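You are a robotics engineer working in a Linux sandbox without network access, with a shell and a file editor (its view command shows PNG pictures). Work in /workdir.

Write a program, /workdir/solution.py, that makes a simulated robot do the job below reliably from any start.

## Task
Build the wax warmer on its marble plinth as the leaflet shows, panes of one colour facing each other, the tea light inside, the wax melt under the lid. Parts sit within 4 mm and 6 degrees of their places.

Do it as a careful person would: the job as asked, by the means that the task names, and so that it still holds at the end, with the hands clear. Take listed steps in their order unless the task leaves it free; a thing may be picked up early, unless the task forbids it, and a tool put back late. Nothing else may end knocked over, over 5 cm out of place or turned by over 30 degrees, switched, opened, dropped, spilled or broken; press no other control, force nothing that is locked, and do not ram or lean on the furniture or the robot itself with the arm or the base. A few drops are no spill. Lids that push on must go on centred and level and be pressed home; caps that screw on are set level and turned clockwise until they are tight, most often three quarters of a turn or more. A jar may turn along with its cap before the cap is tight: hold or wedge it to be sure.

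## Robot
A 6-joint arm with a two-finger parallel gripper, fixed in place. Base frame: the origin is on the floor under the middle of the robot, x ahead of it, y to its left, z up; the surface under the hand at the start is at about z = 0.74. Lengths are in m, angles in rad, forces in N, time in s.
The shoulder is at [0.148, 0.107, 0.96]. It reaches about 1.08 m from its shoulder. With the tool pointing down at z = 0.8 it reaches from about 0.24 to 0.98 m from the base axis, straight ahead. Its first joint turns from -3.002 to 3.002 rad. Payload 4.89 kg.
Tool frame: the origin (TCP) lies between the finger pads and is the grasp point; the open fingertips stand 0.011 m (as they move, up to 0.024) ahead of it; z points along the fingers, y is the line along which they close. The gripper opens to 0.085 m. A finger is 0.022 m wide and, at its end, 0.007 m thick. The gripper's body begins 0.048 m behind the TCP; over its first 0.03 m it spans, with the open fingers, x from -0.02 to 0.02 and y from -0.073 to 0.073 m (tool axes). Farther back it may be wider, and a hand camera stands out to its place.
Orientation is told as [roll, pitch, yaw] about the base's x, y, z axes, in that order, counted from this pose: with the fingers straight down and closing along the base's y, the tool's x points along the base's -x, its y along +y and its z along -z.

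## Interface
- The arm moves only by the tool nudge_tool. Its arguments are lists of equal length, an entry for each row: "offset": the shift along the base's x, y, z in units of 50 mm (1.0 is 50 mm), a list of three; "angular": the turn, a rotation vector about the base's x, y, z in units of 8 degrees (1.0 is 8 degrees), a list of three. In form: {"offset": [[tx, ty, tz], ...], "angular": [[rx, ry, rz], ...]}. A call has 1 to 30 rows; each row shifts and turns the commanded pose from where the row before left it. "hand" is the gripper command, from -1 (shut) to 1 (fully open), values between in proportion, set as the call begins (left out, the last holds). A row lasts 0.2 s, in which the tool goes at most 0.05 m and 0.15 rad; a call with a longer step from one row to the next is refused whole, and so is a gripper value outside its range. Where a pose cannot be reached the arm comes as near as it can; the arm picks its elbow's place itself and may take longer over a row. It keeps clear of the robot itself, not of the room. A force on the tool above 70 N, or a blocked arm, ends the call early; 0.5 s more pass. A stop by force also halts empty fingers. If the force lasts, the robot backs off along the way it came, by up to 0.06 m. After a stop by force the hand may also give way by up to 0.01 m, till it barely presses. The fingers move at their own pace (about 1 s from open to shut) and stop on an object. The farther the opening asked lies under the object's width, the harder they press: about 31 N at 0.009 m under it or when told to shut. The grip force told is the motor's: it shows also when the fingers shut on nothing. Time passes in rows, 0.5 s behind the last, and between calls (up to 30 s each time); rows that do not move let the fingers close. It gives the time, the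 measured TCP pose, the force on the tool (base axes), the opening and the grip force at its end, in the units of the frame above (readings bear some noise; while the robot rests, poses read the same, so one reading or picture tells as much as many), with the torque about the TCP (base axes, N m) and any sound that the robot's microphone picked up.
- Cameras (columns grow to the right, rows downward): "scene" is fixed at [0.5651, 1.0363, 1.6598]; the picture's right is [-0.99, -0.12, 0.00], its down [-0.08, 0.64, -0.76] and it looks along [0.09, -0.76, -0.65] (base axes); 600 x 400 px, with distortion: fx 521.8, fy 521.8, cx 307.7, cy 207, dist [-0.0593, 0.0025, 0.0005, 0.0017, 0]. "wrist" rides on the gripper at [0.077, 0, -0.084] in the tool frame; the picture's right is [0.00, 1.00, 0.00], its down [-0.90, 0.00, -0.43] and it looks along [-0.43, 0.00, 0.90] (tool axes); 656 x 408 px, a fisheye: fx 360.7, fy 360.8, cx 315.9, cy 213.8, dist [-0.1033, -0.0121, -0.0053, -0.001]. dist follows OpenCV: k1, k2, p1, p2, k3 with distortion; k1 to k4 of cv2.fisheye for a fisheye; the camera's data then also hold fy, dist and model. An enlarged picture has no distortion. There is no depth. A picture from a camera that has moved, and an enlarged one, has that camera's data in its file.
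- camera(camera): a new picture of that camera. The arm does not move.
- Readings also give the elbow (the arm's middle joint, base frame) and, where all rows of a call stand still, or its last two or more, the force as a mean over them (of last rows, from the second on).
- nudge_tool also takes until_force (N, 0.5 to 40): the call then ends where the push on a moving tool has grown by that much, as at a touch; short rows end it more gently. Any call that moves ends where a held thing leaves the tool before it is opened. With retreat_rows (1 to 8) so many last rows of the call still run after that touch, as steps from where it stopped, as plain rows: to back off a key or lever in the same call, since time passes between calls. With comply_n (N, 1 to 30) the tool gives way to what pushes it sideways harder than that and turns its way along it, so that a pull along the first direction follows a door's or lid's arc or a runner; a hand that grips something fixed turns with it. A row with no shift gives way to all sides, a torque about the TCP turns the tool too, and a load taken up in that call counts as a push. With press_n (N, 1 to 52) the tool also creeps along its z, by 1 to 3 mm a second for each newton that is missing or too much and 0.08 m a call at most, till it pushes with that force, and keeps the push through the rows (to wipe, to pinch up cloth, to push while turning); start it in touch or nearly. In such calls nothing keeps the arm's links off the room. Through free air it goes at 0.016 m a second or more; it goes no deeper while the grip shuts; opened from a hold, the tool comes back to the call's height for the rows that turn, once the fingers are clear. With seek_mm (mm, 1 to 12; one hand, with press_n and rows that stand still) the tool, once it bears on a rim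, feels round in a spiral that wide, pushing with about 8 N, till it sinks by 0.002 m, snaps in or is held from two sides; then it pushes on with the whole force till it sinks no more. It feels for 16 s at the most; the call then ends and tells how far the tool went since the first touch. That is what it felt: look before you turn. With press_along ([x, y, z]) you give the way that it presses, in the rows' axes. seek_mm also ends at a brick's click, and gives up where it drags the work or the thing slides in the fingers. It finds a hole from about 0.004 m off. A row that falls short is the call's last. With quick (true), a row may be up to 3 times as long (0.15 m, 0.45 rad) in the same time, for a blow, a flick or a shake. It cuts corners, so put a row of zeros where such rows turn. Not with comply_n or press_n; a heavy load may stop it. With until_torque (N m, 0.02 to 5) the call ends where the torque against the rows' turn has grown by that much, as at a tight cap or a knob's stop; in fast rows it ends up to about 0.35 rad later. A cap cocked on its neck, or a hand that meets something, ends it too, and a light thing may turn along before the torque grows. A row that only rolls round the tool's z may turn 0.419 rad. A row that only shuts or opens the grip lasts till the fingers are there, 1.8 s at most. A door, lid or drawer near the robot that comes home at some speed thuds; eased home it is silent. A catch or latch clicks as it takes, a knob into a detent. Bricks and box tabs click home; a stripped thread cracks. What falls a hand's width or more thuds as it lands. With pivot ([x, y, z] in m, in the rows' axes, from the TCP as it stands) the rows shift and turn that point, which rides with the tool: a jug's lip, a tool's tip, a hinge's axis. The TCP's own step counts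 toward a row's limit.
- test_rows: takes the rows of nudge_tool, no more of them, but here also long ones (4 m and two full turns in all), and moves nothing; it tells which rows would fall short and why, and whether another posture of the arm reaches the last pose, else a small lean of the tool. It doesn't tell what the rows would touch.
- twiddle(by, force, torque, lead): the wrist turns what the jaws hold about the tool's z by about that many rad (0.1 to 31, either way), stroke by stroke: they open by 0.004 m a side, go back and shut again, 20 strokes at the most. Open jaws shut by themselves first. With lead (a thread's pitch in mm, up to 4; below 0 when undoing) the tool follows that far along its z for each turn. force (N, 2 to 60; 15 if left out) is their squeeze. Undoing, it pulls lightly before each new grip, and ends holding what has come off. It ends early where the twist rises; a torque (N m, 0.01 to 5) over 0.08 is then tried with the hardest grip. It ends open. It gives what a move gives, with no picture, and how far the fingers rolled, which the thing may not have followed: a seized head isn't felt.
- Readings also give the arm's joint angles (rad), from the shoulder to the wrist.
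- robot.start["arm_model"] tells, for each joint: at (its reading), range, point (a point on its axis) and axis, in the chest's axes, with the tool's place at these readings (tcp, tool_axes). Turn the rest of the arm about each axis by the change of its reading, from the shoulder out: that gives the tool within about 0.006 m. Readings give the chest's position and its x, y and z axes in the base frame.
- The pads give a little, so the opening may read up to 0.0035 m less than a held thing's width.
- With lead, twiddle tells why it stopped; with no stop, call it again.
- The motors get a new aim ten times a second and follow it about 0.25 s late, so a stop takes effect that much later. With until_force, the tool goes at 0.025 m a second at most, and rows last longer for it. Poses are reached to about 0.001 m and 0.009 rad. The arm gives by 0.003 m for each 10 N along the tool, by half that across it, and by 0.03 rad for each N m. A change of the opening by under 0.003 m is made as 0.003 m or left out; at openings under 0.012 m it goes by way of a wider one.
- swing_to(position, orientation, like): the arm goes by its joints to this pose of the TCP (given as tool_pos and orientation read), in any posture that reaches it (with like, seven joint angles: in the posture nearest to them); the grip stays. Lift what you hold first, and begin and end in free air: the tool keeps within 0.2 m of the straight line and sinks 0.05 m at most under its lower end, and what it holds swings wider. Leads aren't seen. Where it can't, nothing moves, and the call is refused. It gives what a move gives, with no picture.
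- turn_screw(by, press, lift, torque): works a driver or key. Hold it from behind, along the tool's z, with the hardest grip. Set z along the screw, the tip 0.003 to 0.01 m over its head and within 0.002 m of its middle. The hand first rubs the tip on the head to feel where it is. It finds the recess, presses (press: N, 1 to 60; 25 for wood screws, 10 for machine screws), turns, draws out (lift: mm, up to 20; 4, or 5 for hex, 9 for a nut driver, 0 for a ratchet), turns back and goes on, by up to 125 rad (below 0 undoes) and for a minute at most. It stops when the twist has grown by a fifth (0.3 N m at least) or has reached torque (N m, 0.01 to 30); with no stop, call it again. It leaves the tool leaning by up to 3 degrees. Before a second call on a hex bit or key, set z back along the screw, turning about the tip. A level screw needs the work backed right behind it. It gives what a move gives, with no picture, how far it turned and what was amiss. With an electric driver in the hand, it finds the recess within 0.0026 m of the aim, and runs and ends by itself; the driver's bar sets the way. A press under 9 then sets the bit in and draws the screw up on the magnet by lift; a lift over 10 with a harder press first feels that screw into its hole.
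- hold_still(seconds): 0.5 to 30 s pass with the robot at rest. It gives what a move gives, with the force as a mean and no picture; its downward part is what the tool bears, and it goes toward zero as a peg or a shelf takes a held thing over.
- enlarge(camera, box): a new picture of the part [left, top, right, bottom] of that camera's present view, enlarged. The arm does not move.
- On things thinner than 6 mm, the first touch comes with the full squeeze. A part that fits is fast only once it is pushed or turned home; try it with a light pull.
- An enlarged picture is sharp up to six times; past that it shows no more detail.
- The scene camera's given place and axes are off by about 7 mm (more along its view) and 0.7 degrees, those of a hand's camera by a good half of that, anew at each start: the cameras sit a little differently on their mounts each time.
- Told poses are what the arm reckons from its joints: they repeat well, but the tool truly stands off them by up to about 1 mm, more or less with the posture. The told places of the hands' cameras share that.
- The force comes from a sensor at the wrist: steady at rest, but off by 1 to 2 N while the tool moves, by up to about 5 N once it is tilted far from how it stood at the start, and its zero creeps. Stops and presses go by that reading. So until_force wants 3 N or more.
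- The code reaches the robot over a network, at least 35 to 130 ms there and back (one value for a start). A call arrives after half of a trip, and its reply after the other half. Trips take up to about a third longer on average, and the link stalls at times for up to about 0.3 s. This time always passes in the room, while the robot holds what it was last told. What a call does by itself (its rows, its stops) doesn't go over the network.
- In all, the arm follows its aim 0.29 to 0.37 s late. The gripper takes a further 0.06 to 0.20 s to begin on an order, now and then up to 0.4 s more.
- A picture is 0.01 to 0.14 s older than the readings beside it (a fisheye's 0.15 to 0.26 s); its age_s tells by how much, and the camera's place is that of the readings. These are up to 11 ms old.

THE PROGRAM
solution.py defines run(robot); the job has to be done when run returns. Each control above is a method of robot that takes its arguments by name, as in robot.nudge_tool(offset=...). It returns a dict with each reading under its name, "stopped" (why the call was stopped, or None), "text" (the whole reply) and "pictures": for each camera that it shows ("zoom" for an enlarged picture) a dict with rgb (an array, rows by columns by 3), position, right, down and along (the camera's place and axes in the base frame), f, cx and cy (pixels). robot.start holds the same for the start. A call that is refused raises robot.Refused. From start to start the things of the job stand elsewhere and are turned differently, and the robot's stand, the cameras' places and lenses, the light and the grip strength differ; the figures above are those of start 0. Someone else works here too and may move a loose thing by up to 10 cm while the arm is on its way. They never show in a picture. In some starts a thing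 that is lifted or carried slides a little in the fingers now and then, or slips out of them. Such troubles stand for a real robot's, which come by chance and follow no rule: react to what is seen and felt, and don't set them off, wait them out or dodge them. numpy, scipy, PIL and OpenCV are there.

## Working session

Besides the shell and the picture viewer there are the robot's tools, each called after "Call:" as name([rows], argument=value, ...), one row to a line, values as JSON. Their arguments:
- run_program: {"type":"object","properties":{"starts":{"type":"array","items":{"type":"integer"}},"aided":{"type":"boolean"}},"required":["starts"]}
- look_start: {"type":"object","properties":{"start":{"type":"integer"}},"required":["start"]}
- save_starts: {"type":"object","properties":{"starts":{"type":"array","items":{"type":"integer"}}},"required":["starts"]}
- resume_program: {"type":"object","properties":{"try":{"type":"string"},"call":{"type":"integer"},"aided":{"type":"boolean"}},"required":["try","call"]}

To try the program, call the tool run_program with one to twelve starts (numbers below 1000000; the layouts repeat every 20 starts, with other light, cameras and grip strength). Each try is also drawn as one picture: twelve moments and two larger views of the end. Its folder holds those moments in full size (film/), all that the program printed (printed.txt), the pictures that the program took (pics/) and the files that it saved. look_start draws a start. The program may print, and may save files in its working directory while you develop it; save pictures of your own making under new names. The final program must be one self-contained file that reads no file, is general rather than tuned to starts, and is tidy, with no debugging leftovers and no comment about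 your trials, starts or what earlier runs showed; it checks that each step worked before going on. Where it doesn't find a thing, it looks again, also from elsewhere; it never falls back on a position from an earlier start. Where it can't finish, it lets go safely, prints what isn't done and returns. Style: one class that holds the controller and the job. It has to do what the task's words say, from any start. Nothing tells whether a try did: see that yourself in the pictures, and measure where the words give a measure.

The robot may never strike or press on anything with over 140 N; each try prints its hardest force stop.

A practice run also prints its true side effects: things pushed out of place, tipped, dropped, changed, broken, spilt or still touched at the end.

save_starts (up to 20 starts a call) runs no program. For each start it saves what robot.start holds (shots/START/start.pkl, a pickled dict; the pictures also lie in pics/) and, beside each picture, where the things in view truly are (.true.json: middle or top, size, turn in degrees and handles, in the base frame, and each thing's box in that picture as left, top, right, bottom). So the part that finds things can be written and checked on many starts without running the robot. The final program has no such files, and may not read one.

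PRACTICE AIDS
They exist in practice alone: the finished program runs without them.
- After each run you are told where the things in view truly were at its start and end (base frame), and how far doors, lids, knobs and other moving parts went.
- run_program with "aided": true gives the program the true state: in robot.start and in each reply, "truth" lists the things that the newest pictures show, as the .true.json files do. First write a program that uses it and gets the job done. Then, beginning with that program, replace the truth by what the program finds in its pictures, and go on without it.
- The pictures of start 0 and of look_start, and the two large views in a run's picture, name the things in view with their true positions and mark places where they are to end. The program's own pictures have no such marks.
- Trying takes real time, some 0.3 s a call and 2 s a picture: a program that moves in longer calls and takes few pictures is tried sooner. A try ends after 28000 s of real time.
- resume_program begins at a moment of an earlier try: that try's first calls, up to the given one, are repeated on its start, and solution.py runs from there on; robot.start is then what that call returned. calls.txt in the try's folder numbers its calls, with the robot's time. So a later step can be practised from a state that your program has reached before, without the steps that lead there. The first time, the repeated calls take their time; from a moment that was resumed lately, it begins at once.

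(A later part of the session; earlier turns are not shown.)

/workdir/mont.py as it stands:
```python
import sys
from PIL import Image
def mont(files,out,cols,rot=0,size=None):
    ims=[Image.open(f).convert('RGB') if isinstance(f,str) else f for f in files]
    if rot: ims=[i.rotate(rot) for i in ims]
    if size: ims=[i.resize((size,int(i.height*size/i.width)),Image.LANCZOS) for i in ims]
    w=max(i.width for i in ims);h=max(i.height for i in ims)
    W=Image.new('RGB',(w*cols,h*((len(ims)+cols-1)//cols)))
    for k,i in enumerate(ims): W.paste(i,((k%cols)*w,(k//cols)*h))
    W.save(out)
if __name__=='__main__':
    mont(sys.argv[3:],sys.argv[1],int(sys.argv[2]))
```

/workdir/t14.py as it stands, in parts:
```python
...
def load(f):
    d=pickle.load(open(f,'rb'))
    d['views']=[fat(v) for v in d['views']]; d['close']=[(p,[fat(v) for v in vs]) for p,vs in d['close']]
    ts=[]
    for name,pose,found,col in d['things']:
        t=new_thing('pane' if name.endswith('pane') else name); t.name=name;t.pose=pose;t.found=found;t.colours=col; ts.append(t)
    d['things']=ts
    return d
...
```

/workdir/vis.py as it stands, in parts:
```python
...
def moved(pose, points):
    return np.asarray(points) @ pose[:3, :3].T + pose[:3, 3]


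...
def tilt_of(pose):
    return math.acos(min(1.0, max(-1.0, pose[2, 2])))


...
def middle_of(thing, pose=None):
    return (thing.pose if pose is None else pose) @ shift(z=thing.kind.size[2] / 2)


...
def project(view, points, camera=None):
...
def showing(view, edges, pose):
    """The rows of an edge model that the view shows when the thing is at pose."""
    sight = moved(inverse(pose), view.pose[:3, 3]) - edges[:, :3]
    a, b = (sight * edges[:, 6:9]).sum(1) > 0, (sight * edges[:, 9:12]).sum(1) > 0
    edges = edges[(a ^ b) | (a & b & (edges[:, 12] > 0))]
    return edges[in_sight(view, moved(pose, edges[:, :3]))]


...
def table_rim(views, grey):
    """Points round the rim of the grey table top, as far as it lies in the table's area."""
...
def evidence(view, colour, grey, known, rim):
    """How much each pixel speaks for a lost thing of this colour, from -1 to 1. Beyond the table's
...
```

Call:
run_program(starts=[20,21,24,25,29,30,33,35], aided=true)

```text
start 20: the program ran to its end; ended at 740 s after 398 calls; force stops 0; side effects: none; picture: runs/016_start20/film.png
truly, at the start (base frame, m): marble plinth middle [0.599, -0.003, 0.754], turned -107.0 degrees; grooved post middle [0.799, 0.057, 0.81], turned -96.0 degrees; grooved post middle [0.794, 0.009, 0.81], turned -96.0 degrees; grooved post middle [0.847, 0.052, 0.81], turned -96.0 degrees; grooved post middle [0.842, 0.004, 0.81], turned -96.0 degrees; orange pane middle [0.727, -0.133, 0.792], turned -6.0 degrees; green pane middle [0.723, -0.173, 0.792], turned -6.0 degrees; orange pane middle [0.718, -0.213, 0.792], turned -6.0 degrees; green pane middle [0.714, -0.253, 0.792], turned -6.0 degrees; top frame middle [0.796, 0.243, 0.747], turned 0.0 degrees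; candle cup middle [0.841, -0.182, 0.751], turned -55.0 degrees; cream tea light middle [0.608, -0.326, 0.747], turned -103.0 degrees; melting dish middle [0.772, -0.363, 0.753], turned 82.0 degrees; wax melt middle [0.845, -0.475, 0.749], turned -151.0 degrees; pierced lid middle [0.772, 0.398, 0.759], turned 169.0 degrees; pane stand middle [0.72, -0.193, 0.753], turned -6.0 degrees
truly, at the end (base frame, m): marble plinth middle [0.599, -0.003, 0.754], turned -107.0 degrees; grooved post middle [0.799, 0.057, 0.81], turned -96.0 degrees; grooved post middle [0.794, 0.009, 0.81], turned -96.0 degrees; grooved post middle [0.68, -0.044, 0.749], turned -11.0 degrees; grooved post middle [0.842, 0.004, 0.81], turned -96.0 degrees; orange pane middle [0.727, -0.136, 0.792], turned -6.0 degrees; green pane middle [0.723, -0.173, 0.792], turned -6.0 degrees; orange pane middle [0.718, -0.213, 0.792], turned -6.0 degrees; green pane middle [0.714, -0.253, 0.792], turned -6.0 degrees; top frame middle [0.796, 0.243, 0.747], turned 0.0 degrees; candle cup middle [0.599, -0.002, 0.773], turned -104.0 degrees; cream tea light middle [0.598, -0.002, 0.784], turned -102.0 degrees; melting dish middle [0.772, -0.363, 0.753], turned 82.0 degrees; wax melt middle [0.845, -0.475, 0.749], turned -151.0 degrees; pierced lid middle [0.772, 0.398, 0.759], turned 169.0 degrees; pane stand middle [0.72, -0.193, 0.753], turned -6.0 degrees
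Trying again: the candle cup has left the fingers.
Trying again: the candle cup is not where it was.
Trying again: the candle cup has left the fingers.
Trying again: the candle cup is not where it was.
Trying again: the candle cup has left the fingers.
Trying again: the post has left the fingers.
Trying again: the hand cannot get at the post.
Trying again: the hand cannot get at the post.
Trying again: the hand cannot get at the post.
Trying again: the hand cannot get at the post.
Trying again: the hand cannot get at the post.
Trying again: the hand cannot get at the post.
Trying again: the hand cannot get at the post.
Trying again: the hand cannot get at the post.
Trying again: the hand cannot get at the post.
Stopped: the post could not be built in. Not built in: post, post, post, post, orange pane, orange pane, green pane, green pane, top frame, melting dish, wax melt, lid.

start 21: the program ran to its end; ended at 954 s after 436 calls; force stops 0; side effects: none; picture: runs/016_start21/film.png
truly, at the start (base frame, m): marble plinth middle [0.811, -0.029, 0.754], turned 96.0 degrees; grooved post middle [0.548, 0.081, 0.81], turned -73.0 degrees; grooved post middle [0.562, 0.035, 0.81], turned -73.0 degrees; grooved post middle [0.594, 0.095, 0.81], turned -73.0 degrees; grooved post middle [0.608, 0.049, 0.81], turned -73.0 degrees; orange pane middle [0.73, -0.19, 0.792], turned -12.0 degrees; green pane middle [0.722, -0.229, 0.792], turned -12.0 degrees; orange pane middle [0.714, -0.268, 0.792], turned -12.0 degrees; green pane middle [0.706, -0.308, 0.792], turned -12.0 degrees; top frame middle [0.639, 0.272, 0.747], turned 36.0 degrees; candle cup middle [0.579, -0.062, 0.751], turned -78.0 degrees; cream tea light middle [0.547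, -0.301, 0.747], turned -10.0 degrees; melting dish middle [0.443, -0.107, 0.753], turned -3.0 degrees; wax melt middle [0.714, -0.456, 0.749], turned -170.0 degrees; pierced lid middle [0.61, 0.458, 0.759], turned -76.0 degrees; post block middle [0.578, 0.065, 0.755], turned -73.0 degrees
truly, at the end (base frame, m): marble plinth middle [0.811, -0.029, 0.754], turned 96.0 degrees; grooved post middle [0.542, 0.078, 0.81], turned -73.0 degrees; grooved post middle [0.562, 0.035, 0.81], turned -73.0 degrees; grooved post middle [0.574, 0.088, 0.82], turned -73.0 degrees; grooved post middle [0.608, 0.049, 0.81], turned -73.0 degrees; orange pane middle [0.73, -0.19, 0.792], turned -12.0 degrees; green pane middle [0.722, -0.229, 0.792], turned -12.0 degrees; orange pane middle [0.714, -0.268, 0.792], turned -12.0 degrees; green pane middle [0.706, -0.308, 0.792], turned -12.0 degrees; top frame middle [0.639, 0.272, 0.747], turned 36.0 degrees; candle cup middle [0.812, -0.028, 0.773], turned -88.0 degrees; cream tea light middle [0.811, -0.028, 0.784], turned 122.0 degrees; melting dish middle [0.443, -0.107, 0.753], turned -3.0 degrees; wax melt middle [0.714, -0.456, 0.749], turned -170.0 degrees; pierced lid middle [0.61, 0.458, 0.759], turned -76.0 degrees
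Trying again: the tea light has left the fingers.
Trying again: the post has left the fingers.
Trying again: the post is not to be seen.
Trying again: the post is not to be seen.
Trying again: the post is not to be seen.
Trying again: the post is not to be seen.
Trying again: the post is not to be seen.
Trying again: the post is not to be seen.
Trying again: the post is not to be seen.
Trying again: the post is not to be seen.
Trying again: the post is not to be seen.
Stopped: the post could not be built in. Not built in: post, post, post, post, orange pane, orange pane, green pane, green pane, top frame, melting dish, wax melt, lid.

start 24: the program ran to its end; ended at 778 s after 393 calls; force stops 0; side effects: none; picture: runs/016_start24/film.png
truly, at the start (base frame, m): marble plinth middle [0.81, 0.02, 0.754], turned 5.0 degrees; grooved post middle [0.576, 0.042, 0.81], turned -66.0 degrees; grooved post middle [0.596, -0.002, 0.81], turned -66.0 degrees; grooved post middle [0.62, 0.061, 0.81], turned -66.0 degrees; grooved post middle [0.639, 0.018, 0.81], turned -66.0 degrees; orange pane middle [0.516, -0.115, 0.792], turned -18.0 degrees; green pane middle [0.503, -0.153, 0.792], turned -18.0 degrees; orange pane middle [0.49, -0.191, 0.792], turned -18.0 degrees; green pane middle [0.478, -0.229, 0.792], turned -18.0 degrees; top frame middle [0.433, 0.326, 0.747], turned 59.0 degrees; candle cup middle [0.669, -0.515, 0.751], turned -96.0 degrees; cream tea light middle [0.782, -0.204, 0.747], turned -7.0 degrees; melting dish middle [0.73, -0.348, 0.753], turned -149.0 degrees; wax melt middle [0.584, -0.366, 0.749], turned -1.0 degrees; pierced lid middle [0.644, 0.238, 0.759], turned 113.0 degrees; pane stand middle [0.497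, -0.172, 0.753], turned -18.0 degrees
truly, at the end (base frame, m): marble plinth middle [0.81, 0.02, 0.754], turned 5.0 degrees; grooved post middle [0.76, 0.062, 0.81], turned 4.0 degrees; grooved post middle [0.768, -0.03, 0.81], turned -86.0 degrees; grooved post middle [0.852, 0.069, 0.81], turned -86.0 degrees; grooved post middle [0.86, -0.022, 0.81], turned -83.0 degrees; green pane middle [0.765, 0.015, 0.812], turned -85.0 degrees; orange pane middle [0.807, 0.065, 0.812], turned 5.0 degrees; top frame middle [0.811, 0.02, 0.863], turned 95.0 degrees; melting dish middle [0.811, 0.02, 0.875], turned -145.0 degrees; pierced lid middle [0.81, 0.02, 0.9], turned 118.0 degrees; post block middle [0.608, 0.03, 0.755], turned -66.0 degrees; leaflet middle [1.004, -0.069, 0.873], turned -88.0 degrees; pane stand middle [0.497, -0.172, 0.753], turned -18.0 degrees
Trying again: the candle cup has left the fingers.
Trying again: the tea light has left the fingers.
Trying again: the post has left the fingers.
Trying again: the post has left the fingers.

start 25: the program ran to its end; ended at 1348 s after 648 calls; force stops 0; side effects: none; picture: runs/016_start25/film.png
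truly, at the start (base frame, m): marble plinth middle [0.828, -0.136, 0.754], turned -87.0 degrees; grooved post middle [0.577, -0.009, 0.81], turned -77.0 degrees; grooved post middle [0.588, -0.056, 0.81], turned -77.0 degrees; grooved post middle [0.624, 0.001, 0.81], turned -77.0 degrees; grooved post middle [0.635, -0.046, 0.81], turned -77.0 degrees; orange pane middle [0.737, -0.28, 0.792], turned 29.0 degrees; green pane middle [0.756, -0.315, 0.792], turned 29.0 degrees; orange pane middle [0.776, -0.35, 0.792], turned 29.0 degrees; green pane middle [0.795, -0.385, 0.792], turned 29.0 degrees; top frame middle [0.636, 0.145, 0.747], turned -118.0 degrees; candle cup middle [0.632, -0.22, 0.751], turned -56.0 degrees; cream tea light middle [0.6, -0.377, 0.747], turned 58.0 degrees; melting dish middle [0.793, -0.491, 0.753], turned -64.0 degrees; wax melt middle [0.504, -0.586, 0.749], turned 39.0 degrees; pierced lid middle [0.564, 0.321, 0.759], turned -22.0 degrees; post block middle [0.606, -0.027, 0.755], turned -77.0 degrees
truly, at the end (base frame, m): marble plinth middle [0.828, -0.136, 0.754], turned -87.0 degrees; grooved post middle [0.779, -0.093, 0.81], turned -175.0 degrees; grooved post middle [0.784, -0.185, 0.81], turned -88.0 degrees; grooved post middle [0.871, -0.087, 0.81], turned -87.0 degrees; grooved post middle [0.876, -0.179, 0.81], turned -87.0 degrees; orange pane middle [0.825, -0.09, 0.812], turned 4.0 degrees; green pane middle [0.782, -0.139, 0.812], turned -87.0 degrees; orange pane middle [0.831, -0.182, 0.812], turned 4.0 degrees; top frame middle [0.828, -0.137, 0.863], turned -87.0 degrees; melting dish middle [0.829, -0.137, 0.875], turned -60.0 degrees; wax melt middle [0.829, -0.138, 0.885], turned 44.0 degrees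; pierced lid middle [0.898, -0.053, 0.758], turned -151.0 degrees; post block middle [0.606, -0.027, 0.755], turned -77.0 degrees; pane stand middle [0.766, -0.332, 0.753], turned 29.0 degrees; leaflet middle [1.081, -0.112, 0.873], turned -99.0 degrees
Trying again: the post has left the fingers.
Trying again: the post has left the fingers.
Trying again: the post has left the fingers.
Trying again: the top frame is not where it was.
Trying again: the top frame is not where it was.
Trying again: the lid has left the fingers.
Trying again: the lid is not where it was.
Trying again: the lid is not to be seen.
Trying again: the lid is not to be seen.
Trying again: the hand cannot get at the lid.
Trying again: the hand cannot get at the lid.
Trying again: the hand cannot get at the lid.
Trying again: the hand cannot get at the lid.
Trying again: the hand cannot get at the lid.
Trying again: the hand cannot get at the lid.
Stopped: the lid could not be built in. Not built in: lid.

start 29: the program ran to its end; ended at 1340 s after 757 calls; force stops 0; side effects: none; picture: runs/016_start29/film.png
truly, at the start (base frame, m): marble plinth middle [0.641, -0.099, 0.754], turned 173.0 degrees; grooved post middle [0.596, 0.079, 0.81], turned -90.0 degrees; grooved post middle [0.596, 0.031, 0.81], turned -90.0 degrees; grooved post middle [0.644, 0.079, 0.81], turned -90.0 degrees; grooved post middle [0.644, 0.031, 0.81], turned -90.0 degrees; orange pane middle [0.677, -0.239, 0.792], turned 17.0 degrees; green pane middle [0.689, -0.277, 0.792], turned 17.0 degrees; orange pane middle [0.701, -0.315, 0.792], turned 17.0 degrees; green pane middle [0.713, -0.353, 0.792], turned 17.0 degrees; top frame middle [0.777, 0.138, 0.747], turned -11.0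 degrees; candle cup middle [0.513, -0.342, 0.751], turned -135.0 degrees; cream tea light middle [0.619, -0.607, 0.747], turned -105.0 degrees; melting dish middle [0.703, -0.492, 0.753], turned 21.0 degrees; wax melt middle [0.562, -0.442, 0.749], turned -131.0 degrees; pierced lid middle [0.542, 0.158, 0.759], turned -176.0 degrees; post block middle [0.62, 0.055, 0.755], turned -90.0 degrees
truly, at the end (base frame, m): marble plinth middle [0.641, -0.099, 0.754], turned 173.0 degrees; grooved post middle [0.601, -0.048, 0.81], turned 174.0 degrees; grooved post middle [0.59, -0.14, 0.81], turned -97.0 degrees; grooved post middle [0.692, -0.059, 0.81], turned 172.0 degrees; grooved post middle [0.681, -0.151, 0.81], turned -97.0 degrees; orange pane middle [0.647, -0.053, 0.812], turned -7.0 degrees; green pane middle [0.69, -0.277, 0.792], turned 17.0 degrees; orange pane middle [0.511, -0.386, 0.741], turned 178.0 degrees; green pane middle [0.51, -0.359, 0.744], turned 179.0 degrees; top frame middle [0.777, 0.138, 0.747], turned -11.0 degrees; candle cup middle [0.641, -0.099, 0.773], turned -142.0 degrees; cream tea light middle [0.641, -0.099, 0.784], turned -111.0 degrees; melting dish middle [0.703, -0.492, 0.753], turned 21.0 degrees; wax melt middle [0.569, -0.452, 0.749], turned -124.0 degrees; pierced lid middle [0.542, 0.158, 0.759], turned -176.0 degrees; pane stand middle [0.695, -0.296, 0.753], turned 17.0 degrees
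Trying again: the post has left the fingers.
Trying again: the post has left the fingers.
Trying again: the orange pane has left the fingers.
Trying again: the orange pane has left the fingers.
Trying again: the orange pane is not where it was.
Trying again: the orange pane does not go in.
Trying again: the orange pane does not go in.
Trying again: the orange pane does not go in.
Trying again: the orange pane does not go in.
Trying again: the orange pane does not go in.
Trying again: the orange pane does not go in.
Trying again: the orange pane does not go in.
Trying again: the orange pane does not go in.
Stopped: the orange pane could not be built in. Not built in: orange pane, green pane, green pane, top frame, melting dish, wax melt, lid.

start 30: the program ran to its end; ended at 670 s after 326 calls; force stops 0; side effects: none; picture: runs/016_start30/film.png
truly, at the start (base frame, m): marble plinth middle [0.601, -0.096, 0.754], turned 71.0 degrees; grooved post middle [0.536, 0.082, 0.81], turned -96.0 degrees; grooved post middle [0.53, 0.035, 0.81], turned -96.0 degrees; grooved post middle [0.583, 0.077, 0.81], turned -96.0 degrees; grooved post middle [0.578, 0.029, 0.81], turned -96.0 degrees; orange pane middle [0.586, -0.231, 0.792], turned -4.0 degrees; green pane middle [0.583, -0.271, 0.792], turned -4.0 degrees; orange pane middle [0.581, -0.311, 0.792], turned -4.0 degrees; green pane middle [0.578, -0.351, 0.792], turned -4.0 degrees; top frame middle [0.551, 0.244, 0.747], turned 104.0 degrees; candle cup middle [0.72, -0.526, 0.751], turned -5.0 degrees; cream tea light middle [0.79, -0.212, 0.747], turned -48.0 degrees; melting dish middle [0.776, -0.1, 0.753], turned -45.0 degrees; wax melt middle [0.563, -0.423, 0.749],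 turned 165.0 degrees; pierced lid middle [0.682, 0.456, 0.759], turned -8.0 degrees; pane stand middle [0.582, -0.291, 0.753], turned -4.0 degrees
truly, at the end (base frame, m): marble plinth middle [0.601, -0.096, 0.754], turned 71.0 degrees; grooved post middle [0.573, -0.038, 0.81], turned 161.0 degrees; grooved post middle [0.543, -0.124, 0.81], turned -109.0 degrees; grooved post middle [0.66, -0.068, 0.81], turned -109.0 degrees; grooved post middle [0.63, -0.155, 0.81], turned -110.0 degrees; orange pane middle [0.586, -0.14, 0.812], turned -19.0 degrees; green pane middle [0.558, -0.081, 0.812], turned 70.0 degrees; top frame middle [0.601, -0.096, 0.863], turned 71.0 degrees; melting dish middle [0.602, -0.096, 0.875], turned -79.0 degrees; pierced lid middle [0.602, -0.097, 0.9], turned -9.0 degrees; post block middle [0.557, 0.056, 0.755], turned -96.0 degrees; pane stand middle [0.582, -0.291, 0.753], turned -4.0 degrees
Trying again: the green pane has left the fingers.
Trying again: the lid is not where it was.

start 33: the program ran to its end; ended at 980 s after 464 calls; force stops 0; side effects: none; picture: runs/016_start33/film.png
truly, at the start (base frame, m): marble plinth middle [0.745, -0.106, 0.754], turned 91.0 degrees; grooved post middle [0.535, -0.01, 0.81], turned -83.0 degrees; grooved post middle [0.541, -0.058, 0.81], turned -83.0 degrees; grooved post middle [0.583, -0.004, 0.81], turned -83.0 degrees; grooved post middle [0.588, -0.052, 0.81], turned -83.0 degrees; orange pane middle [0.614, -0.238, 0.792], turned 14.0 degrees; green pane middle [0.624, -0.276, 0.792], turned 14.0 degrees; orange pane middle [0.633, -0.315, 0.792], turned 14.0 degrees; green pane middle [0.643, -0.354, 0.792], turned 14.0 degrees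; top frame middle [0.691, 0.184, 0.747], turned -41.0 degrees; candle cup middle [0.748, -0.252, 0.751], turned 137.0 degrees; cream tea light middle [0.594, -0.146, 0.747], turned 8.0 degrees; melting dish middle [0.423, -0.435, 0.753], turned -18.0 degrees; wax melt middle [0.851, -0.448, 0.749], turned -26.0 degrees; pierced lid middle [0.453, 0.325, 0.759], turned 25.0 degrees; post block middle [0.562, -0.031, 0.755], turned -83.0 degrees
truly, at the end (base frame, m): marble plinth middle [0.745, -0.106, 0.754], turned 91.0 degrees; grooved post middle [0.535, -0.01, 0.81], turned -83.0 degrees; grooved post middle [0.541, -0.058, 0.81], turned -83.0 degrees; grooved post middle [0.791, -0.059, 0.81], turned -89.0 degrees; grooved post middle [0.603, -0.057, 0.832], turned -83.0 degrees; orange pane middle [0.614, -0.238, 0.792], turned 14.0 degrees; green pane middle [0.624, -0.276, 0.792], turned 14.0 degrees; orange pane middle [0.633, -0.315, 0.792], turned 14.0 degrees; green pane middle [0.643, -0.354, 0.792], turned 14.0 degrees; top frame middle [0.691, 0.184, 0.747], turned -41.0 degrees; candle cup middle [0.745, -0.106, 0.773], turned -177.0 degrees; cream tea light middle [0.744, -0.106, 0.784], turned 27.0 degrees; melting dish middle [0.423, -0.435, 0.753], turned -18.0 degrees; wax melt middle [0.851, -0.448, 0.749], turned -26.0 degrees; pierced lid middle [0.453, 0.325, 0.759], turned 25.0 degrees; post block middle [0.562, -0.031, 0.755], turned -83.0 degrees
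Trying again: the tea light has left the fingers.
Trying again: the post has left the fingers.
Trying again: the post is not to be seen.
Trying again: the post is not to be seen.
Trying again: the post is not to be seen.
Trying again: the post is not to be seen.
Trying again: the post is not to be seen.
Trying again: the post is not to be seen.
Trying again: the post is not to be seen.
Trying again: the post is not to be seen.
Trying again: the post is not to be seen.
Stopped: the post could not be built in. Not built in: post, post, post, orange pane, orange pane, green pane, green pane, top frame, melting dish, wax melt, lid.

start 35: the program ran to its end; ended at 992 s after 488 calls; force stops 0; side effects: none; picture: runs/016_start35/film.png
truly, at the start (base frame, m): marble plinth middle [0.68, -0.059, 0.754], turned -163.0 degrees; grooved post middle [0.803, 0.012, 0.81], turned -87.0 degrees; grooved post middle [0.805, -0.036, 0.81], turned -87.0 degrees; grooved post middle [0.851, 0.014, 0.81], turned -87.0 degrees; grooved post middle [0.853, -0.034, 0.81], turned -87.0 degrees; orange pane middle [0.714, -0.215, 0.792], turned -1.0 degrees; green pane middle [0.713, -0.255, 0.792], turned -1.0 degrees; orange pane middle [0.712, -0.295, 0.792], turned -1.0 degrees; green pane middle [0.711, -0.335, 0.792], turned -1.0 degrees; top frame middle [0.622, 0.304, 0.747], turned 13.0 degrees; candle cup middle [0.911, -0.422, 0.751], turned -32.0 degrees; cream tea light middle [0.488, -0.214, 0.747], turned -33.0 degrees; melting dish middle [0.59, -0.502, 0.753], turned -68.0 degrees; wax melt middle [0.816, -0.183, 0.749], turned -66.0 degrees; pierced lid middle [0.849, 0.481, 0.759], turned 42.0 degrees; pane stand middle [0.712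, -0.275, 0.753], turned -1.0 degrees
truly, at the end (base frame, m): marble plinth middle [0.68, -0.059, 0.754], turned -163.0 degrees; grooved post middle [0.623, -0.028, 0.81], turned 17.0 degrees; grooved post middle [0.65, -0.116, 0.81], turned -73.0 degrees; grooved post middle [0.711, -0.001, 0.81], turned -73.0 degrees; grooved post middle [0.738, -0.09, 0.81], turned -73.0 degrees; orange pane middle [0.667, -0.014, 0.812], turned 17.0 degrees; green pane middle [0.637, -0.073, 0.812], turned -73.0 degrees; top frame middle [0.68, -0.059, 0.863], turned 17.0 degrees; melting dish middle [0.679, -0.06, 0.875], turned -66.0 degrees; pierced lid middle [0.679, -0.059, 0.9], turned 43.0 degrees; post block middle [0.828, -0.011, 0.755], turned -87.0 degrees; pane stand middle [0.712, -0.275, 0.753], turned -1.0 degrees
Trying again: the candle cup has left the fingers.
Trying again: the tea light has left the fingers.
Trying again: the post has left the fingers.
Trying again: the post has left the fingers.
Trying again: the post has left the fingers.
Trying again: the top frame has left the fingers.
Trying again: the wax melt has left the fingers.
```

```bash
cd /workdir && cat > t18.py <<'E'
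from t14 import *
from mont import mont
ims=[]
for f in sys.argv[1:]:
    d=load(f); known=[t for t in d['things'] if t.found]
    part=[t for t in d['things'] if t.name==d['name'] and not t.found][0]
    rim=table_rim(d['views'],d['grey'])
    print(f,d['name'],d['truth'],[p.round(3) for p,v in d['close']],None if d['result'] is None else (middle_of(part,d['result'])[:3,3].round(3),np.degrees(tilt_of(d['result']))))
    vs=d['close'][0][1]
    row=[]
    for v in vs[:4]:
        im=v.rgb.copy()
        if d['result'] is not None:
            v.blockers=[]
            for u,w in project(v,moved(d['result'],showing(v,part.kind.edges,d['result'])[:,:3])): cv2.circle(im,(int(u),int(w)),1,(0,255,255),-1)
        m=evidence(v,part.colours[0],d['grey'],known,rim)
        row.append((Image.fromarray(im),Image.fromarray(((m+1)*127).astype(np.uint8))))
    while len(row)<4: row.append((Image.new('RGB',(10,10)),)*2)
    ims+=[r[0] for r in row]+[r[1] for r in row[:2]]
mont(ims,'m.png',6,size=320)
E
python t18.py runs/016_start20/search01.pkl runs/016_start21/search00.pkl runs/016_start33/search00.pkl runs/016_start25/search06.pkl; ls runs/016_start25/*.pkl runs/016_start20/*.pkl
```

```text
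runs/016_start20/search01.pkl candle cup {(0.752, -0.096, 0.763): (43, -22.0)} [array([ 0.754, -0.095,  0.758])] (array([ 0.753, -0.096,  0.763]), np.float64(42.79435309336024))
runs/016_start21/search00.pkl post {(0.542, 0.078, 0.81): (7, -73.0), (0.562, 0.035, 0.81): (0, -73.0), (0.574, 0.088, 0.82): (22, -73.0), (0.608, 0.049, 0.81): (0, -73.0), (0.578, 0.065, 0.755): (0, -73.0)} [array([0.568, 0.09 , 0.824]), array([0.591, 0.053, 0.759]), array([0.668, 0.074, 0.957])] None
runs/016_start33/search00.pkl post {(0.535, -0.01, 0.81): (0, -83.0), (0.541, -0.058, 0.81): (0, -83.0), (0.791, -0.059, 0.81): (0, -89.0), (0.603, -0.057, 0.832): (0, -83.0), (0.562, -0.031, 0.755): (0, -83.0)} [array([ 0.608, -0.06 ,  0.883]), array([0.671, 0.209, 0.75 ]), array([ 0.657, -0.085,  0.882])] None
runs/016_start25/search06.pkl lid {(0.898, -0.053, 0.758): (128, -151.0)} [array([ 0.911, -0.064,  0.76 ]), array([ 0.906, -0.056,  0.759])] (array([ 0.899, -0.054,  0.757]), np.float64(128.80733426459412))
runs/016_start20/search00.pkl
runs/016_start20/search01.pkl
runs/016_start20/search02.pkl
runs/016_start20/search03.pkl
runs/016_start20/search04.pkl
runs/016_start20/search05.pkl
runs/016_start20/search06.pkl
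runs/016_start20/search07.pkl
runs/016_start20/search08.pkl
runs/016_start20/search09.pkl
runs/016_start20/search10.pkl
runs/016_start25/search00.pkl
runs/016_start25/search01.pkl
runs/016_start25/search02.pkl
runs/016_start25/search03.pkl
runs/016_start25/search04.pkl
runs/016_start25/search05.pkl
runs/016_start25/search06.pkl
runs/016_start25/search07.pkl
runs/016_start25/search08.pkl
runs/016_start25/search09.pkl
runs/016_start25/search10.pkl
runs/016_start25/search11.pkl
```

View /workdir/m.png

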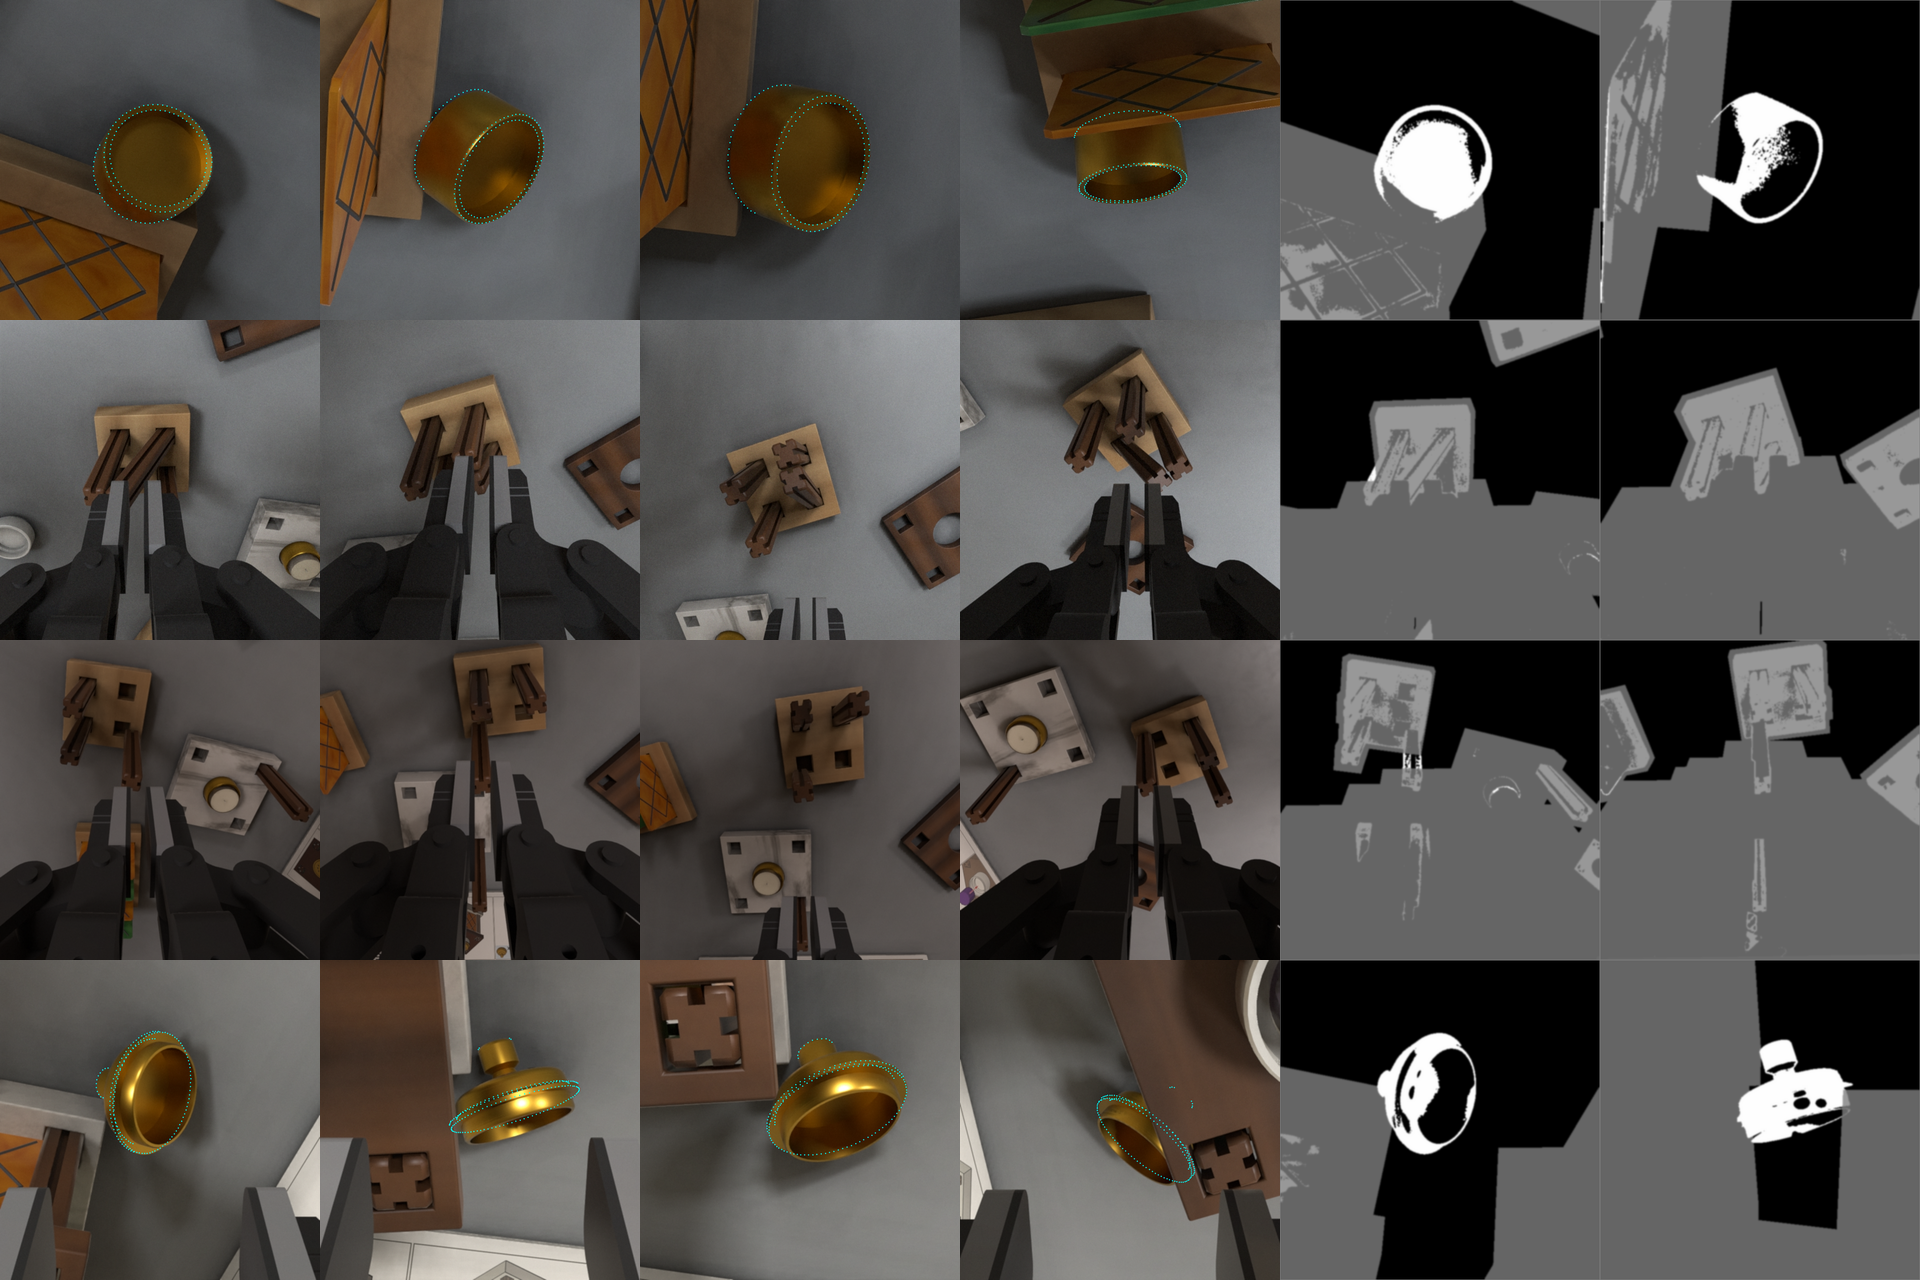

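```bash
cd /workdir && grep -vE "fit#.*\[(5|2.5|np)" runs/016_start20/log.txt | awk '$1>70 && $1<260' | grep -vE "survey|travel|find|set_opening|settle" | cut -c1-170 | head -60; echo; grep -B12 -A12 "top frame is not where" runs/016_start25/log.txt | cut -c1-170 | head -60
```

```text
  72.2   feel (False, 'left', [-0.0, -0.0, 0.2], 'F', [-0.4, 0.9, -1.5], [-0.11, -0.05, -0.01]) cpu 0.0
  72.2 put candle cup
  75.6 DROP candle cup 7 15 [705.7, -70.1, 899.5, -0.3, -0.2, -23.5]
  77.4 put RAISES the candle cup has left the fingers
  77.4 look_for candle cup
  95.1   seek candle cup (True, [750.0, -96.0, 740.0, 0.0, 0.0, 0.0]) cpu 0.5
  95.1   look_for candle cup ([750.0, -96.0, 751.5, 0.0, 0.0, 0.0], 'tilt 0', None) cpu 0.6
  95.1 approach candle cup
  95.1   choose_grip candle cup (0.046, [0.0, 0.0, 30.9, 0.0, 0.0, 0.0], 'plinth') cpu 0.9
 104.6   fit#15 204 [10, 10, 0, 0, 0, 0] d [2.8, 1.5, -0.0, 0.0, 0.0, -0.0] q 0.56 n 142
 104.6   spot candle cup (False, [750.0, -96.0, 740.0, -0.0, 0.0, -90.0]) cpu 0.4
 104.6 approach RAISES the candle cup is not where it was
 104.6 look_for candle cup
 124.3 search candle cup
 136.6   around [746. -97. 761.] 4
 136.6 TRUTH candle cup {(0.749, -0.096, 0.763): (44, -26.0)}
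 136.6   look_for candle cup ([750.7, -96.1, 762.1, -27.2, -47.9, -126.5], 'tilt 44', None) cpu 14.8
 136.6 approach candle cup
 136.6   choose_grip candle cup (0.046, [-7.4, 0.0, 33.4, 0.0, -32.0, 0.0], 'plinth') cpu 1.0
 156.0   spot candle cup (True, [749.7, -104.0, 753.8, -33.5, 32.9, 71.5]) cpu 0.0
 156.0 take candle cup
 163.0   feel (False, 'left', [0.1, -0.7, -0.2], 'F', [0.4, 0.8, 0.0], [-0.1, 0.07, 0.01]) cpu 0.0
 166.7 607] | elbow: [0.324, -0.06, 1.288] | joints allow a turn about the tool's z of: [4.538, -1.396] | chest position: [0.0, -0.0, 0.9602] | chest axes: [[1.0, 0.0, 0.
 166.7 STOP stopped in row 6: the held thing left the tool; the commanded pose is now the measured one [751.6, -86.2, 806.7, -12.2, 6.2, 77.0]
 166.7 feel RAISES the candle cup has left the fingers
 166.7 take RAISES the candle cup has left the fingers
 166.7 look_for candle cup
 185.9   seek candle cup (True, [752.0, -96.0, 740.0, 0.0, -0.0, -0.0]) cpu 0.5
 185.9   look_for candle cup ([752.0, -96.0, 751.5, 0.0, -0.0, -0.0], 'tilt 0', None) cpu 0.6
 185.9 approach candle cup
 185.9   choose_grip candle cup (0.046, [0.0, 0.0, 30.9, 0.0, 0.0, 0.0], 'plinth') cpu 0.9
 193.9   fit#37 204 [10, 10, 0, 0, 0, 0] d [4.3, 2.1, -0.0, 0.0, -0.0, 0.0] q 0.48 n 136
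 193.9   spot candle cup (False, [752.0, -96.0, 740.0, 0.0, 0.0, -90.0]) cpu 0.4
 193.9 approach RAISES the candle cup is not where it was
 193.9 look_for candle cup
 213.6 search candle cup
 226.9   around [754. -95. 758.] 4
 226.9 TRUTH candle cup {(0.752, -0.096, 0.763): (43, -22.0)}
 226.9   look_for candle cup ([753.5, -96.1, 762.5, 6.4, 64.8, 166.2], 'tilt 43', None) cpu 16.9
 226.9 approach candle cup
 226.9   choose_grip candle cup (0.046, [-4.3, 0.0, 33.5, 0.0, -24.0, 0.0], 'plinth') cpu 0.9
 247.4   spot candle cup (True, [752.6, -103.9, 754.1, -33.4, 31.3, 69.8]) cpu 0.0
 247.4 take candle cup
 253.0   feel (False, 'left', [-0.9, 0.3, 0.4], 'F', [-0.7, 1.0, 0.4], [-0.1, -0.06, 0.05]) cpu 0.0
 256.9   feel (False, 'left', [-0.7, -0.3, 1.0], 'F', [-0.2, 0.9, -1.2], [-0.12, -0.01, 0.01]) cpu 0.0
 256.9 put candle cup
 258.6 , -1.356] | elbow: [0.307, -0.0482, 1.303] | joints allow a turn about the tool's z of: [4.363, -1.571] | chest position: [0.0, -0.0, 0.9602] | chest axes: [[1.0, 
 258.6 STOP stopped in row 5: the held thing left the tool; the commanded pose is now the measured one [736.8, -74.0, 837.2, -13.1, 8.1, 64.4]
 258.6 put RAISES the candle cup has left the fingers
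 258.6 look_for candle cup

 660.2   feel (True, 'left', [0.1, 0.5, 4.2], 'F', [-0.6, 0.7, 0.6], [-0.15, -0.1, -0.01]) cpu 0.0
 660.2   lower green pane True cpu 0.0
 662.0   set_opening (0.012, 0.0122, 0.0) cpu 0.0
 665.8   fit#124 288 [3, 3, 4, 4, 4, 4] d [-0.0, -0.4, 0.0, -0.5, -0.7, -0.2] q 0.89 n 35
 665.8   is_seated green pane True cpu 0.2
 665.8 install top frame
 665.8 approach top frame
 665.8   choose_grip top frame (0.043, [0.0, -42.5, 24.3, 0.0, 0.0, 0.0], 'plinth') cpu 0.0
 668.1   set_opening (0.057, 0.0573, 0.0) cpu 0.0
 672.3   travel [616.5, 107.3, 801.1, 0.0, 0.0, -27.0] cpu 0.1
 672.3   fit#125 587 [10, 10, 0, 0, 0, 5] d [0.6, 0.3, -0.0, -0.0, 0.0, -1.1] q 0.51 n 382
 672.3   spot top frame (False, [636.0, 144.0, 740.0, 0.0, 0.0, -27.0]) cpu 0.3
 672.3 approach RAISES the top frame is not where it was
 672.3 look_for top frame
 672.3 find
 672.3 survey
 691.5   seek top frame (True, [636.0, 144.0, 740.0, 0.0, 0.0, -27.0]) cpu 1.6
 691.5   look_for top frame ([636.0, 144.0, 747.0, 0.0, 0.0, -27.0], 'tilt 0', None) cpu 1.7
 691.5 approach top frame
 691.5   choose_grip top frame (0.043, [0.0, -42.5, 24.3, 0.0, 0.0, 0.0], 'plinth') cpu 0.0
 694.8   set_opening (0.057, 0.0573, 0.1) cpu 0.0
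 698.7   travel [617.1, 107.7, 801.4, 0.0, -0.3, -27.2] cpu 0.1
 698.7   fit#126 587 [10, 10, 0, 0, 0, 5] d [0.5, 0.2, -0.0, -0.0, -0.0, -1.1] q 0.48 n 386
 698.7   spot top frame (False, [636.0, 144.0, 740.0, 0.0, 0.0, -27.0]) cpu 0.4
 698.7 approach RAISES the top frame is not where it was
 698.7 look_for top frame
 698.7 find
 698.7 survey
 717.0 search top frame
 731.6   around [661. 139. 753.] 4
 731.6   fit#127 587 [np.int64(5), np.int64(5), np.int64(5), np.int64(7), np.int64(7), np.int64(7)] d [1.4, -3.2, 0.9, 3.5, -0.1, -0.7] q 0.07 n 1843
 731.6   fit#128 587 [np.int64(5), np.int64(5), np.int64(5), np.int64(7), np.int64(7), np.int64(7)] d [2.9, 6.1, 2.5, 1.3, 6.6, 4.8] q 0.07 n 1677
 731.6   fit#129 587 [np.int64(5), np.int64(5), np.int64(5), np.int64(7), np.int64(7), np.int64(7)] d [2.6, 4.1, -7.8, -4.7, -5.5, 0.8] q 0.12 n 1970
 731.6   fit#130 587 [np.int64(5), np.int64(5), np.int64(5), np.int64(7), np.int64(7), np.int64(7)] d [2.1, 4.8, -7.0, 2.0, -0.6, 2.3] q 0.09 n 1967
 731.6   fit#131 587 [np.int64(5), np.int64(5), np.int64(5), np.int64(7), np.int64(7), np.int64(7)] d [-0.6, 5.2, -5.0, -4.1, -6.4, 0.4] q 0.10 n 1968
 731.6   fit#132 587 [np.int64(5), np.int64(5), np.int64(5), np.int64(7), np.int64(7), np.int64(7)] d [0.7, 3.2, -2.1, 7.3, 9.5, -2.5] q 0.07 n 1847
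 731.6   fit#133 587 [np.int64(5), np.int64(5), np.int64(5), np.int64(7), np.int64(7), np.int64(7)] d [-2.4, -2.7, -0.4, 8.6, 5.6, 7.0] q 0.09 n 1429
```

```bash
cd /workdir && grep -vE "fit#.*\[(5|2.5|np)" runs/016_start29/log.txt | awk '$1>480 && $1<900' | grep -vE "survey|travel|find|settle" | cut -c1-170 | head -90
```

```text
 485.1   around [ 684. -246.  779.] 4
 485.1 TRUTH orange pane {(0.679, -0.238, 0.792): (0, 17.0), (0.701, -0.315, 0.792): (0, 17.0)}
 485.1   look_for orange pane ([679.2, -238.9, 786.8, 1.1, 0.1, -163.2], 'tilt 1', None) cpu 6.4
 485.1 approach orange pane
 485.1   choose_grip orange pane (0.003, [0.0, 0.0, 87.4, 0.0, 0.0, 0.0], 'plinth') cpu 0.0
 492.7   set_opening (0.017, 0.0167, 0.1) cpu 0.0
 495.5   spot orange pane (True, [679.8, -238.8, 742.8, 0.0, -0.8, 16.8]) cpu 0.0
 495.5 take orange pane
 502.3   feel (False, 'left', [0.2, -0.2, 1.1], 'F', [0.2, 0.1, 1.2], [-0.02, 0.05, 0.01]) cpu 0.0
 504.5   set_opening (0, 0.0029, 38.0) cpu 0.0
 506.5   feel (False, 'left', [0.5, -0.0, 1.1], 'F', [-0.3, 0.5, -0.4], [-0.07, -0.01, -0.02]) cpu 0.0
 506.5 put orange pane
 509.8   fit#98 288 [8, 1, 22, 1, 1, 1] d [-0.5, -0.8, 4.8, 0.1, -0.0, -0.3] q 0.90 n 97
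 509.8   fit#99 288 [12, 1, 22, 1, 20, 1] d [-0.4, -0.6, 5.2, 0.3, -1.1, -0.2] q 0.87 n 113
 509.8   measure_hold (None, [-0.7, -0.8, -83.7, 0.1, -0.0, -0.3]) cpu 0.4
 509.8   fit#100 1554 [4, 4, 0, 0, 0, 1.5] d [0.0, 0.1, -0.0, 0.0, 0.0, -0.1] q 0.44 n 582
 517.9   feel (False, 'left', [-0.3, 0.3, -0.2], 'F', [0.2, -0.3, 0.1], [0.05, 0.04, 0.0]) cpu 0.0
 525.1   feel (False, 'left', [0.0, 0.2, -0.1], 'F', [-0.5, -0.4, 0.8], [0.02, -0.04, 0.01]) cpu 0.0
 527.8   feel (True, 'left', [0.2, -0.1, 3.5], 'F', [0.2, -0.1, 0.7], [0.01, -0.03, 0.0]) cpu 0.0
 527.8   lower orange pane True cpu 0.0
 529.7   set_opening (0.012, 0.012, 0.0) cpu 0.0
 533.9   fit#101 288 [3, 3, 4, 4, 4, 4] d [-0.0, 0.4, -0.1, -0.2, 0.3, -0.0] q 0.97 n 36
 533.9   is_seated orange pane True cpu 0.2
 533.9 install orange pane
 533.9 approach orange pane
 533.9   choose_grip orange pane (0.003, [0.0, 0.0, 87.4, 0.0, 0.0, 0.0], 'plinth') cpu 0.0
 535.9   set_opening (0.017, 0.0167, 0.1) cpu 0.0
 539.4   fit#102 448 [8, 8, 0, 0, 0, 4] d [0.6, -0.3, 0.0, 0.0, -0.0, -0.1] q 0.77 n 242
 539.4   fit#103 288 [2, 2, 0, 2, 2, 3] d [-0.4, 0.9, 0.0, 0.9, -0.4, 0.0] q 0.85 n 105
 539.4   spot orange pane (True, [700.9, -315.3, 748.0, 0.0, 0.0, 17.1]) cpu 0.4
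 539.4 take orange pane
 548.1   feel (False, 'left', [-0.3, 0.4, -0.0], 'F', [-0.2, 0.3, 0.9], [-0.03, 0.0, -0.02]) cpu 0.0
 550.3   set_opening (0, 0.0029, 38.7) cpu 0.0
 552.9   feel (False, 'left', [-0.2, 0.6, 0.4], 'F', [-0.3, -0.5, -0.1], [0.07, -0.02, -0.02]) cpu 0.0
 552.9 put orange pane
 554.2 DROP orange pane 0 9 [700.3, -314.7, 949.2, -0.1, -0.3, 17.0]
 556.2 put RAISES the orange pane has left the fingers
 556.2 look_for orange pane
 573.9 search orange pane
 589.0   around [ 703. -337.  819.] 4
 589.0 TRUTH orange pane {(0.647, -0.053, 0.812): (0, -7.0), (0.708, -0.336, 0.801): (31, 17.0)}
 589.0   look_for orange pane ([704.7, -325.9, 782.0, 31.0, 4.3, 16.6], 'tilt 31', None) cpu 6.9
 589.0 approach orange pane
 589.0   choose_grip orange pane None cpu 0.0
 589.0   choose_grip orange pane (0.08, [0.0, 14.8, 81.4, -22.0, 22.0, 88.0], 'pane stand') cpu 0.9
 598.9   set_opening (0.085, 0.0851, 0.1) cpu 0.0
 601.2   spot orange pane (False, [698.3, -304.0, 744.3, 31.0, 4.3, 16.6]) cpu 0.0
 601.2 approach RAISES the orange pane is not where it was
 601.2 look_for orange pane
 621.8 search orange pane
 635.7   around [ 686. -354.  807.] 4
 635.7 TRUTH orange pane {(0.647, -0.053, 0.812): (0, -7.0), (0.708, -0.336, 0.801): (31, 17.0)}
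 635.7   look_for orange pane ([707.7, -337.3, 801.0, 31.0, 4.8, 16.3], 'tilt 31', None) cpu 8.9
 635.7 approach orange pane
 635.7   choose_grip orange pane None cpu 0.0
 635.7   choose_grip orange pane (0.08, [-0.0, -5.1, 82.5, 12.6, -12.6, 89.4], 'pane stand') cpu 1.0
 646.4   set_opening (0.085, 0.0851, 0.1) cpu 0.0
 652.1   spot orange pane (True, [701.0, -315.5, 763.4, -6.9, 44.1, -157.7]) cpu 0.0
 652.1 take orange pane
 656.8   feel (False, 'left', [-0.2, 0.6, 0.7], 'F', [-1.2, -0.2, 0.9], [0.0, -0.16, -0.05]) cpu 0.0
 659.0   set_opening (0.068, 0.08, 43.4) cpu 0.0
 661.0   feel (False, 'left', [0.1, 0.8, 0.6], 'F', [-0.6, 0.4, -0.1], [-0.08, -0.09, -0.06]) cpu 0.0
 661.0 put orange pane
 663.3   fit#128 288 [1, 8, 22, 1, 1, 1] d [-0.1, 0.6, -1.3, -0.1, 0.3, 0.1] q 1.00 n 113
 663.3   fit#129 288 [1, 12, 22, 20, 1, 1] d [-0.1, 0.6, -1.3, -0.1, 0.3, 0.1] q 1.00 n 124
 663.3   fit#130 288 [1, 2, 0, 1.5, 1, 1] d [-0.6, -0.4, 0.0, 0.9, 0.6, 0.6] q 0.65 n 112
 663.3   measure_hold (None, [-18.1, 0.6, -81.8, -11.3, 12.4, -88.9]) cpu 0.8
 663.3   fit#131 448 [4, 4, 0, 0, 0, 1.5] d [0.0, 0.4, -0.0, 0.0, -0.0, 0.1] q 0.92 n 37
 670.3   feel (True, 'left', [4.0, -0.2, 15.1], 'F', [-0.1, 1.1, 1.2], [-0.11, -0.07, 0.01]) cpu 0.0
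 671.7   lower orange pane False cpu 0.0
 673.1   fit#132 288 [1, 8, 22, 1, 1, 1] d [0.9, 0.8, -1.2, -1.0, -0.3, -0.2] q 0.99 n 109
 673.1   fit#133 288 [1, 12, 22, 20, 1, 1] d [0.9, 0.8, -1.2, -1.0, -0.3, -0.2] q 0.99 n 109
 673.1   fit#134 288 [1, 2, 0, 1.5, 1, 1] d [1.6, 0.0, -0.0, -0.1, -0.2, -0.1] q 0.80 n 108
 673.1   measure_hold (None, [-18.1, -0.9, -81.8, -11.5, 12.3, -88.9]) cpu 0.7
 673.1   fit#135 448 [4, 4, 0, 0, 0, 1.5] d [-0.2, 0.1, -0.0, 0.0, -0.0, 0.1] q 0.94 n 36
 678.4   feel (True, 'left', [4.2, 0.1, 14.9], 'F', [0.5, 1.1, 1.0], [-0.13, -0.02, 0.01]) cpu 0.0
 679.8   lower orange pane False cpu 0.0
 681.2   fit#136 288 [1, 8, 22, 1, 1, 1] d [-0.9, 0.7, -1.1, -0.9, -0.1, -0.3] q 0.99 n 110
 681.2   fit#137 288 [1, 12, 22, 20, 1, 1] d [-0.9, 0.7, -1.1, -0.9, -0.1, -0.3] q 0.99 n 110
 681.2   fit#138 288 [1, 2, 0, 1.5, 1, 1] d [-0.2, -0.0, -0.0, -0.0, -0.1, -0.3] q 0.81 n 108
 681.2   measure_hold (None, [-18.1, -0.8, -81.8, -11.6, 12.3, -89.2]) cpu 0.7
 681.2   fit#139 448 [4, 4, 0, 0, 0, 1.5] d [-0.1, -0.1, 0.0, -0.0, -0.0, -0.1] q 0.92 n 37
 689.7   feel (True, 'left', [4.1, -0.1, 14.9], 'F', [-0.2, 1.3, 1.3], [-0.14, -0.07, 0.01]) cpu 0.0
 691.1   lower orange pane False cpu 0.0
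 697.2   feel (True, 'left', [5.8, -0.6, 21.9], 'F', [0.1, 0.4, 0.8], [0.0, -0.01, 0.0]) cpu 0.0
 698.2   lower orange pane False cpu 0.0
 704.4   feel (True, 'left', [5.8, -0.8, 21.9], 'F', [0.0, 0.4, 1.0], [0.0, 0.0, -0.01]) cpu 0.0
 705.4   lower orange pane False cpu 0.0
 712.0   feel (True, 'left', [5.2, 0.1, 19.4], 'F', [0.1, 0.1, 0.4], [-0.03, 0.11, -0.02]) cpu 0.0
 713.2   lower orange pane False cpu 0.0
```

```bash
cd /workdir && python - <<'E'
from mont import mont
mont(['runs/016_start25/fit125.jpg','runs/016_start29/fit100.jpg','runs/016_start29/fit128.jpg','runs/016_start29/fit131.jpg'],'m.png',2,size=800)
E
```

```text
(no output)
```

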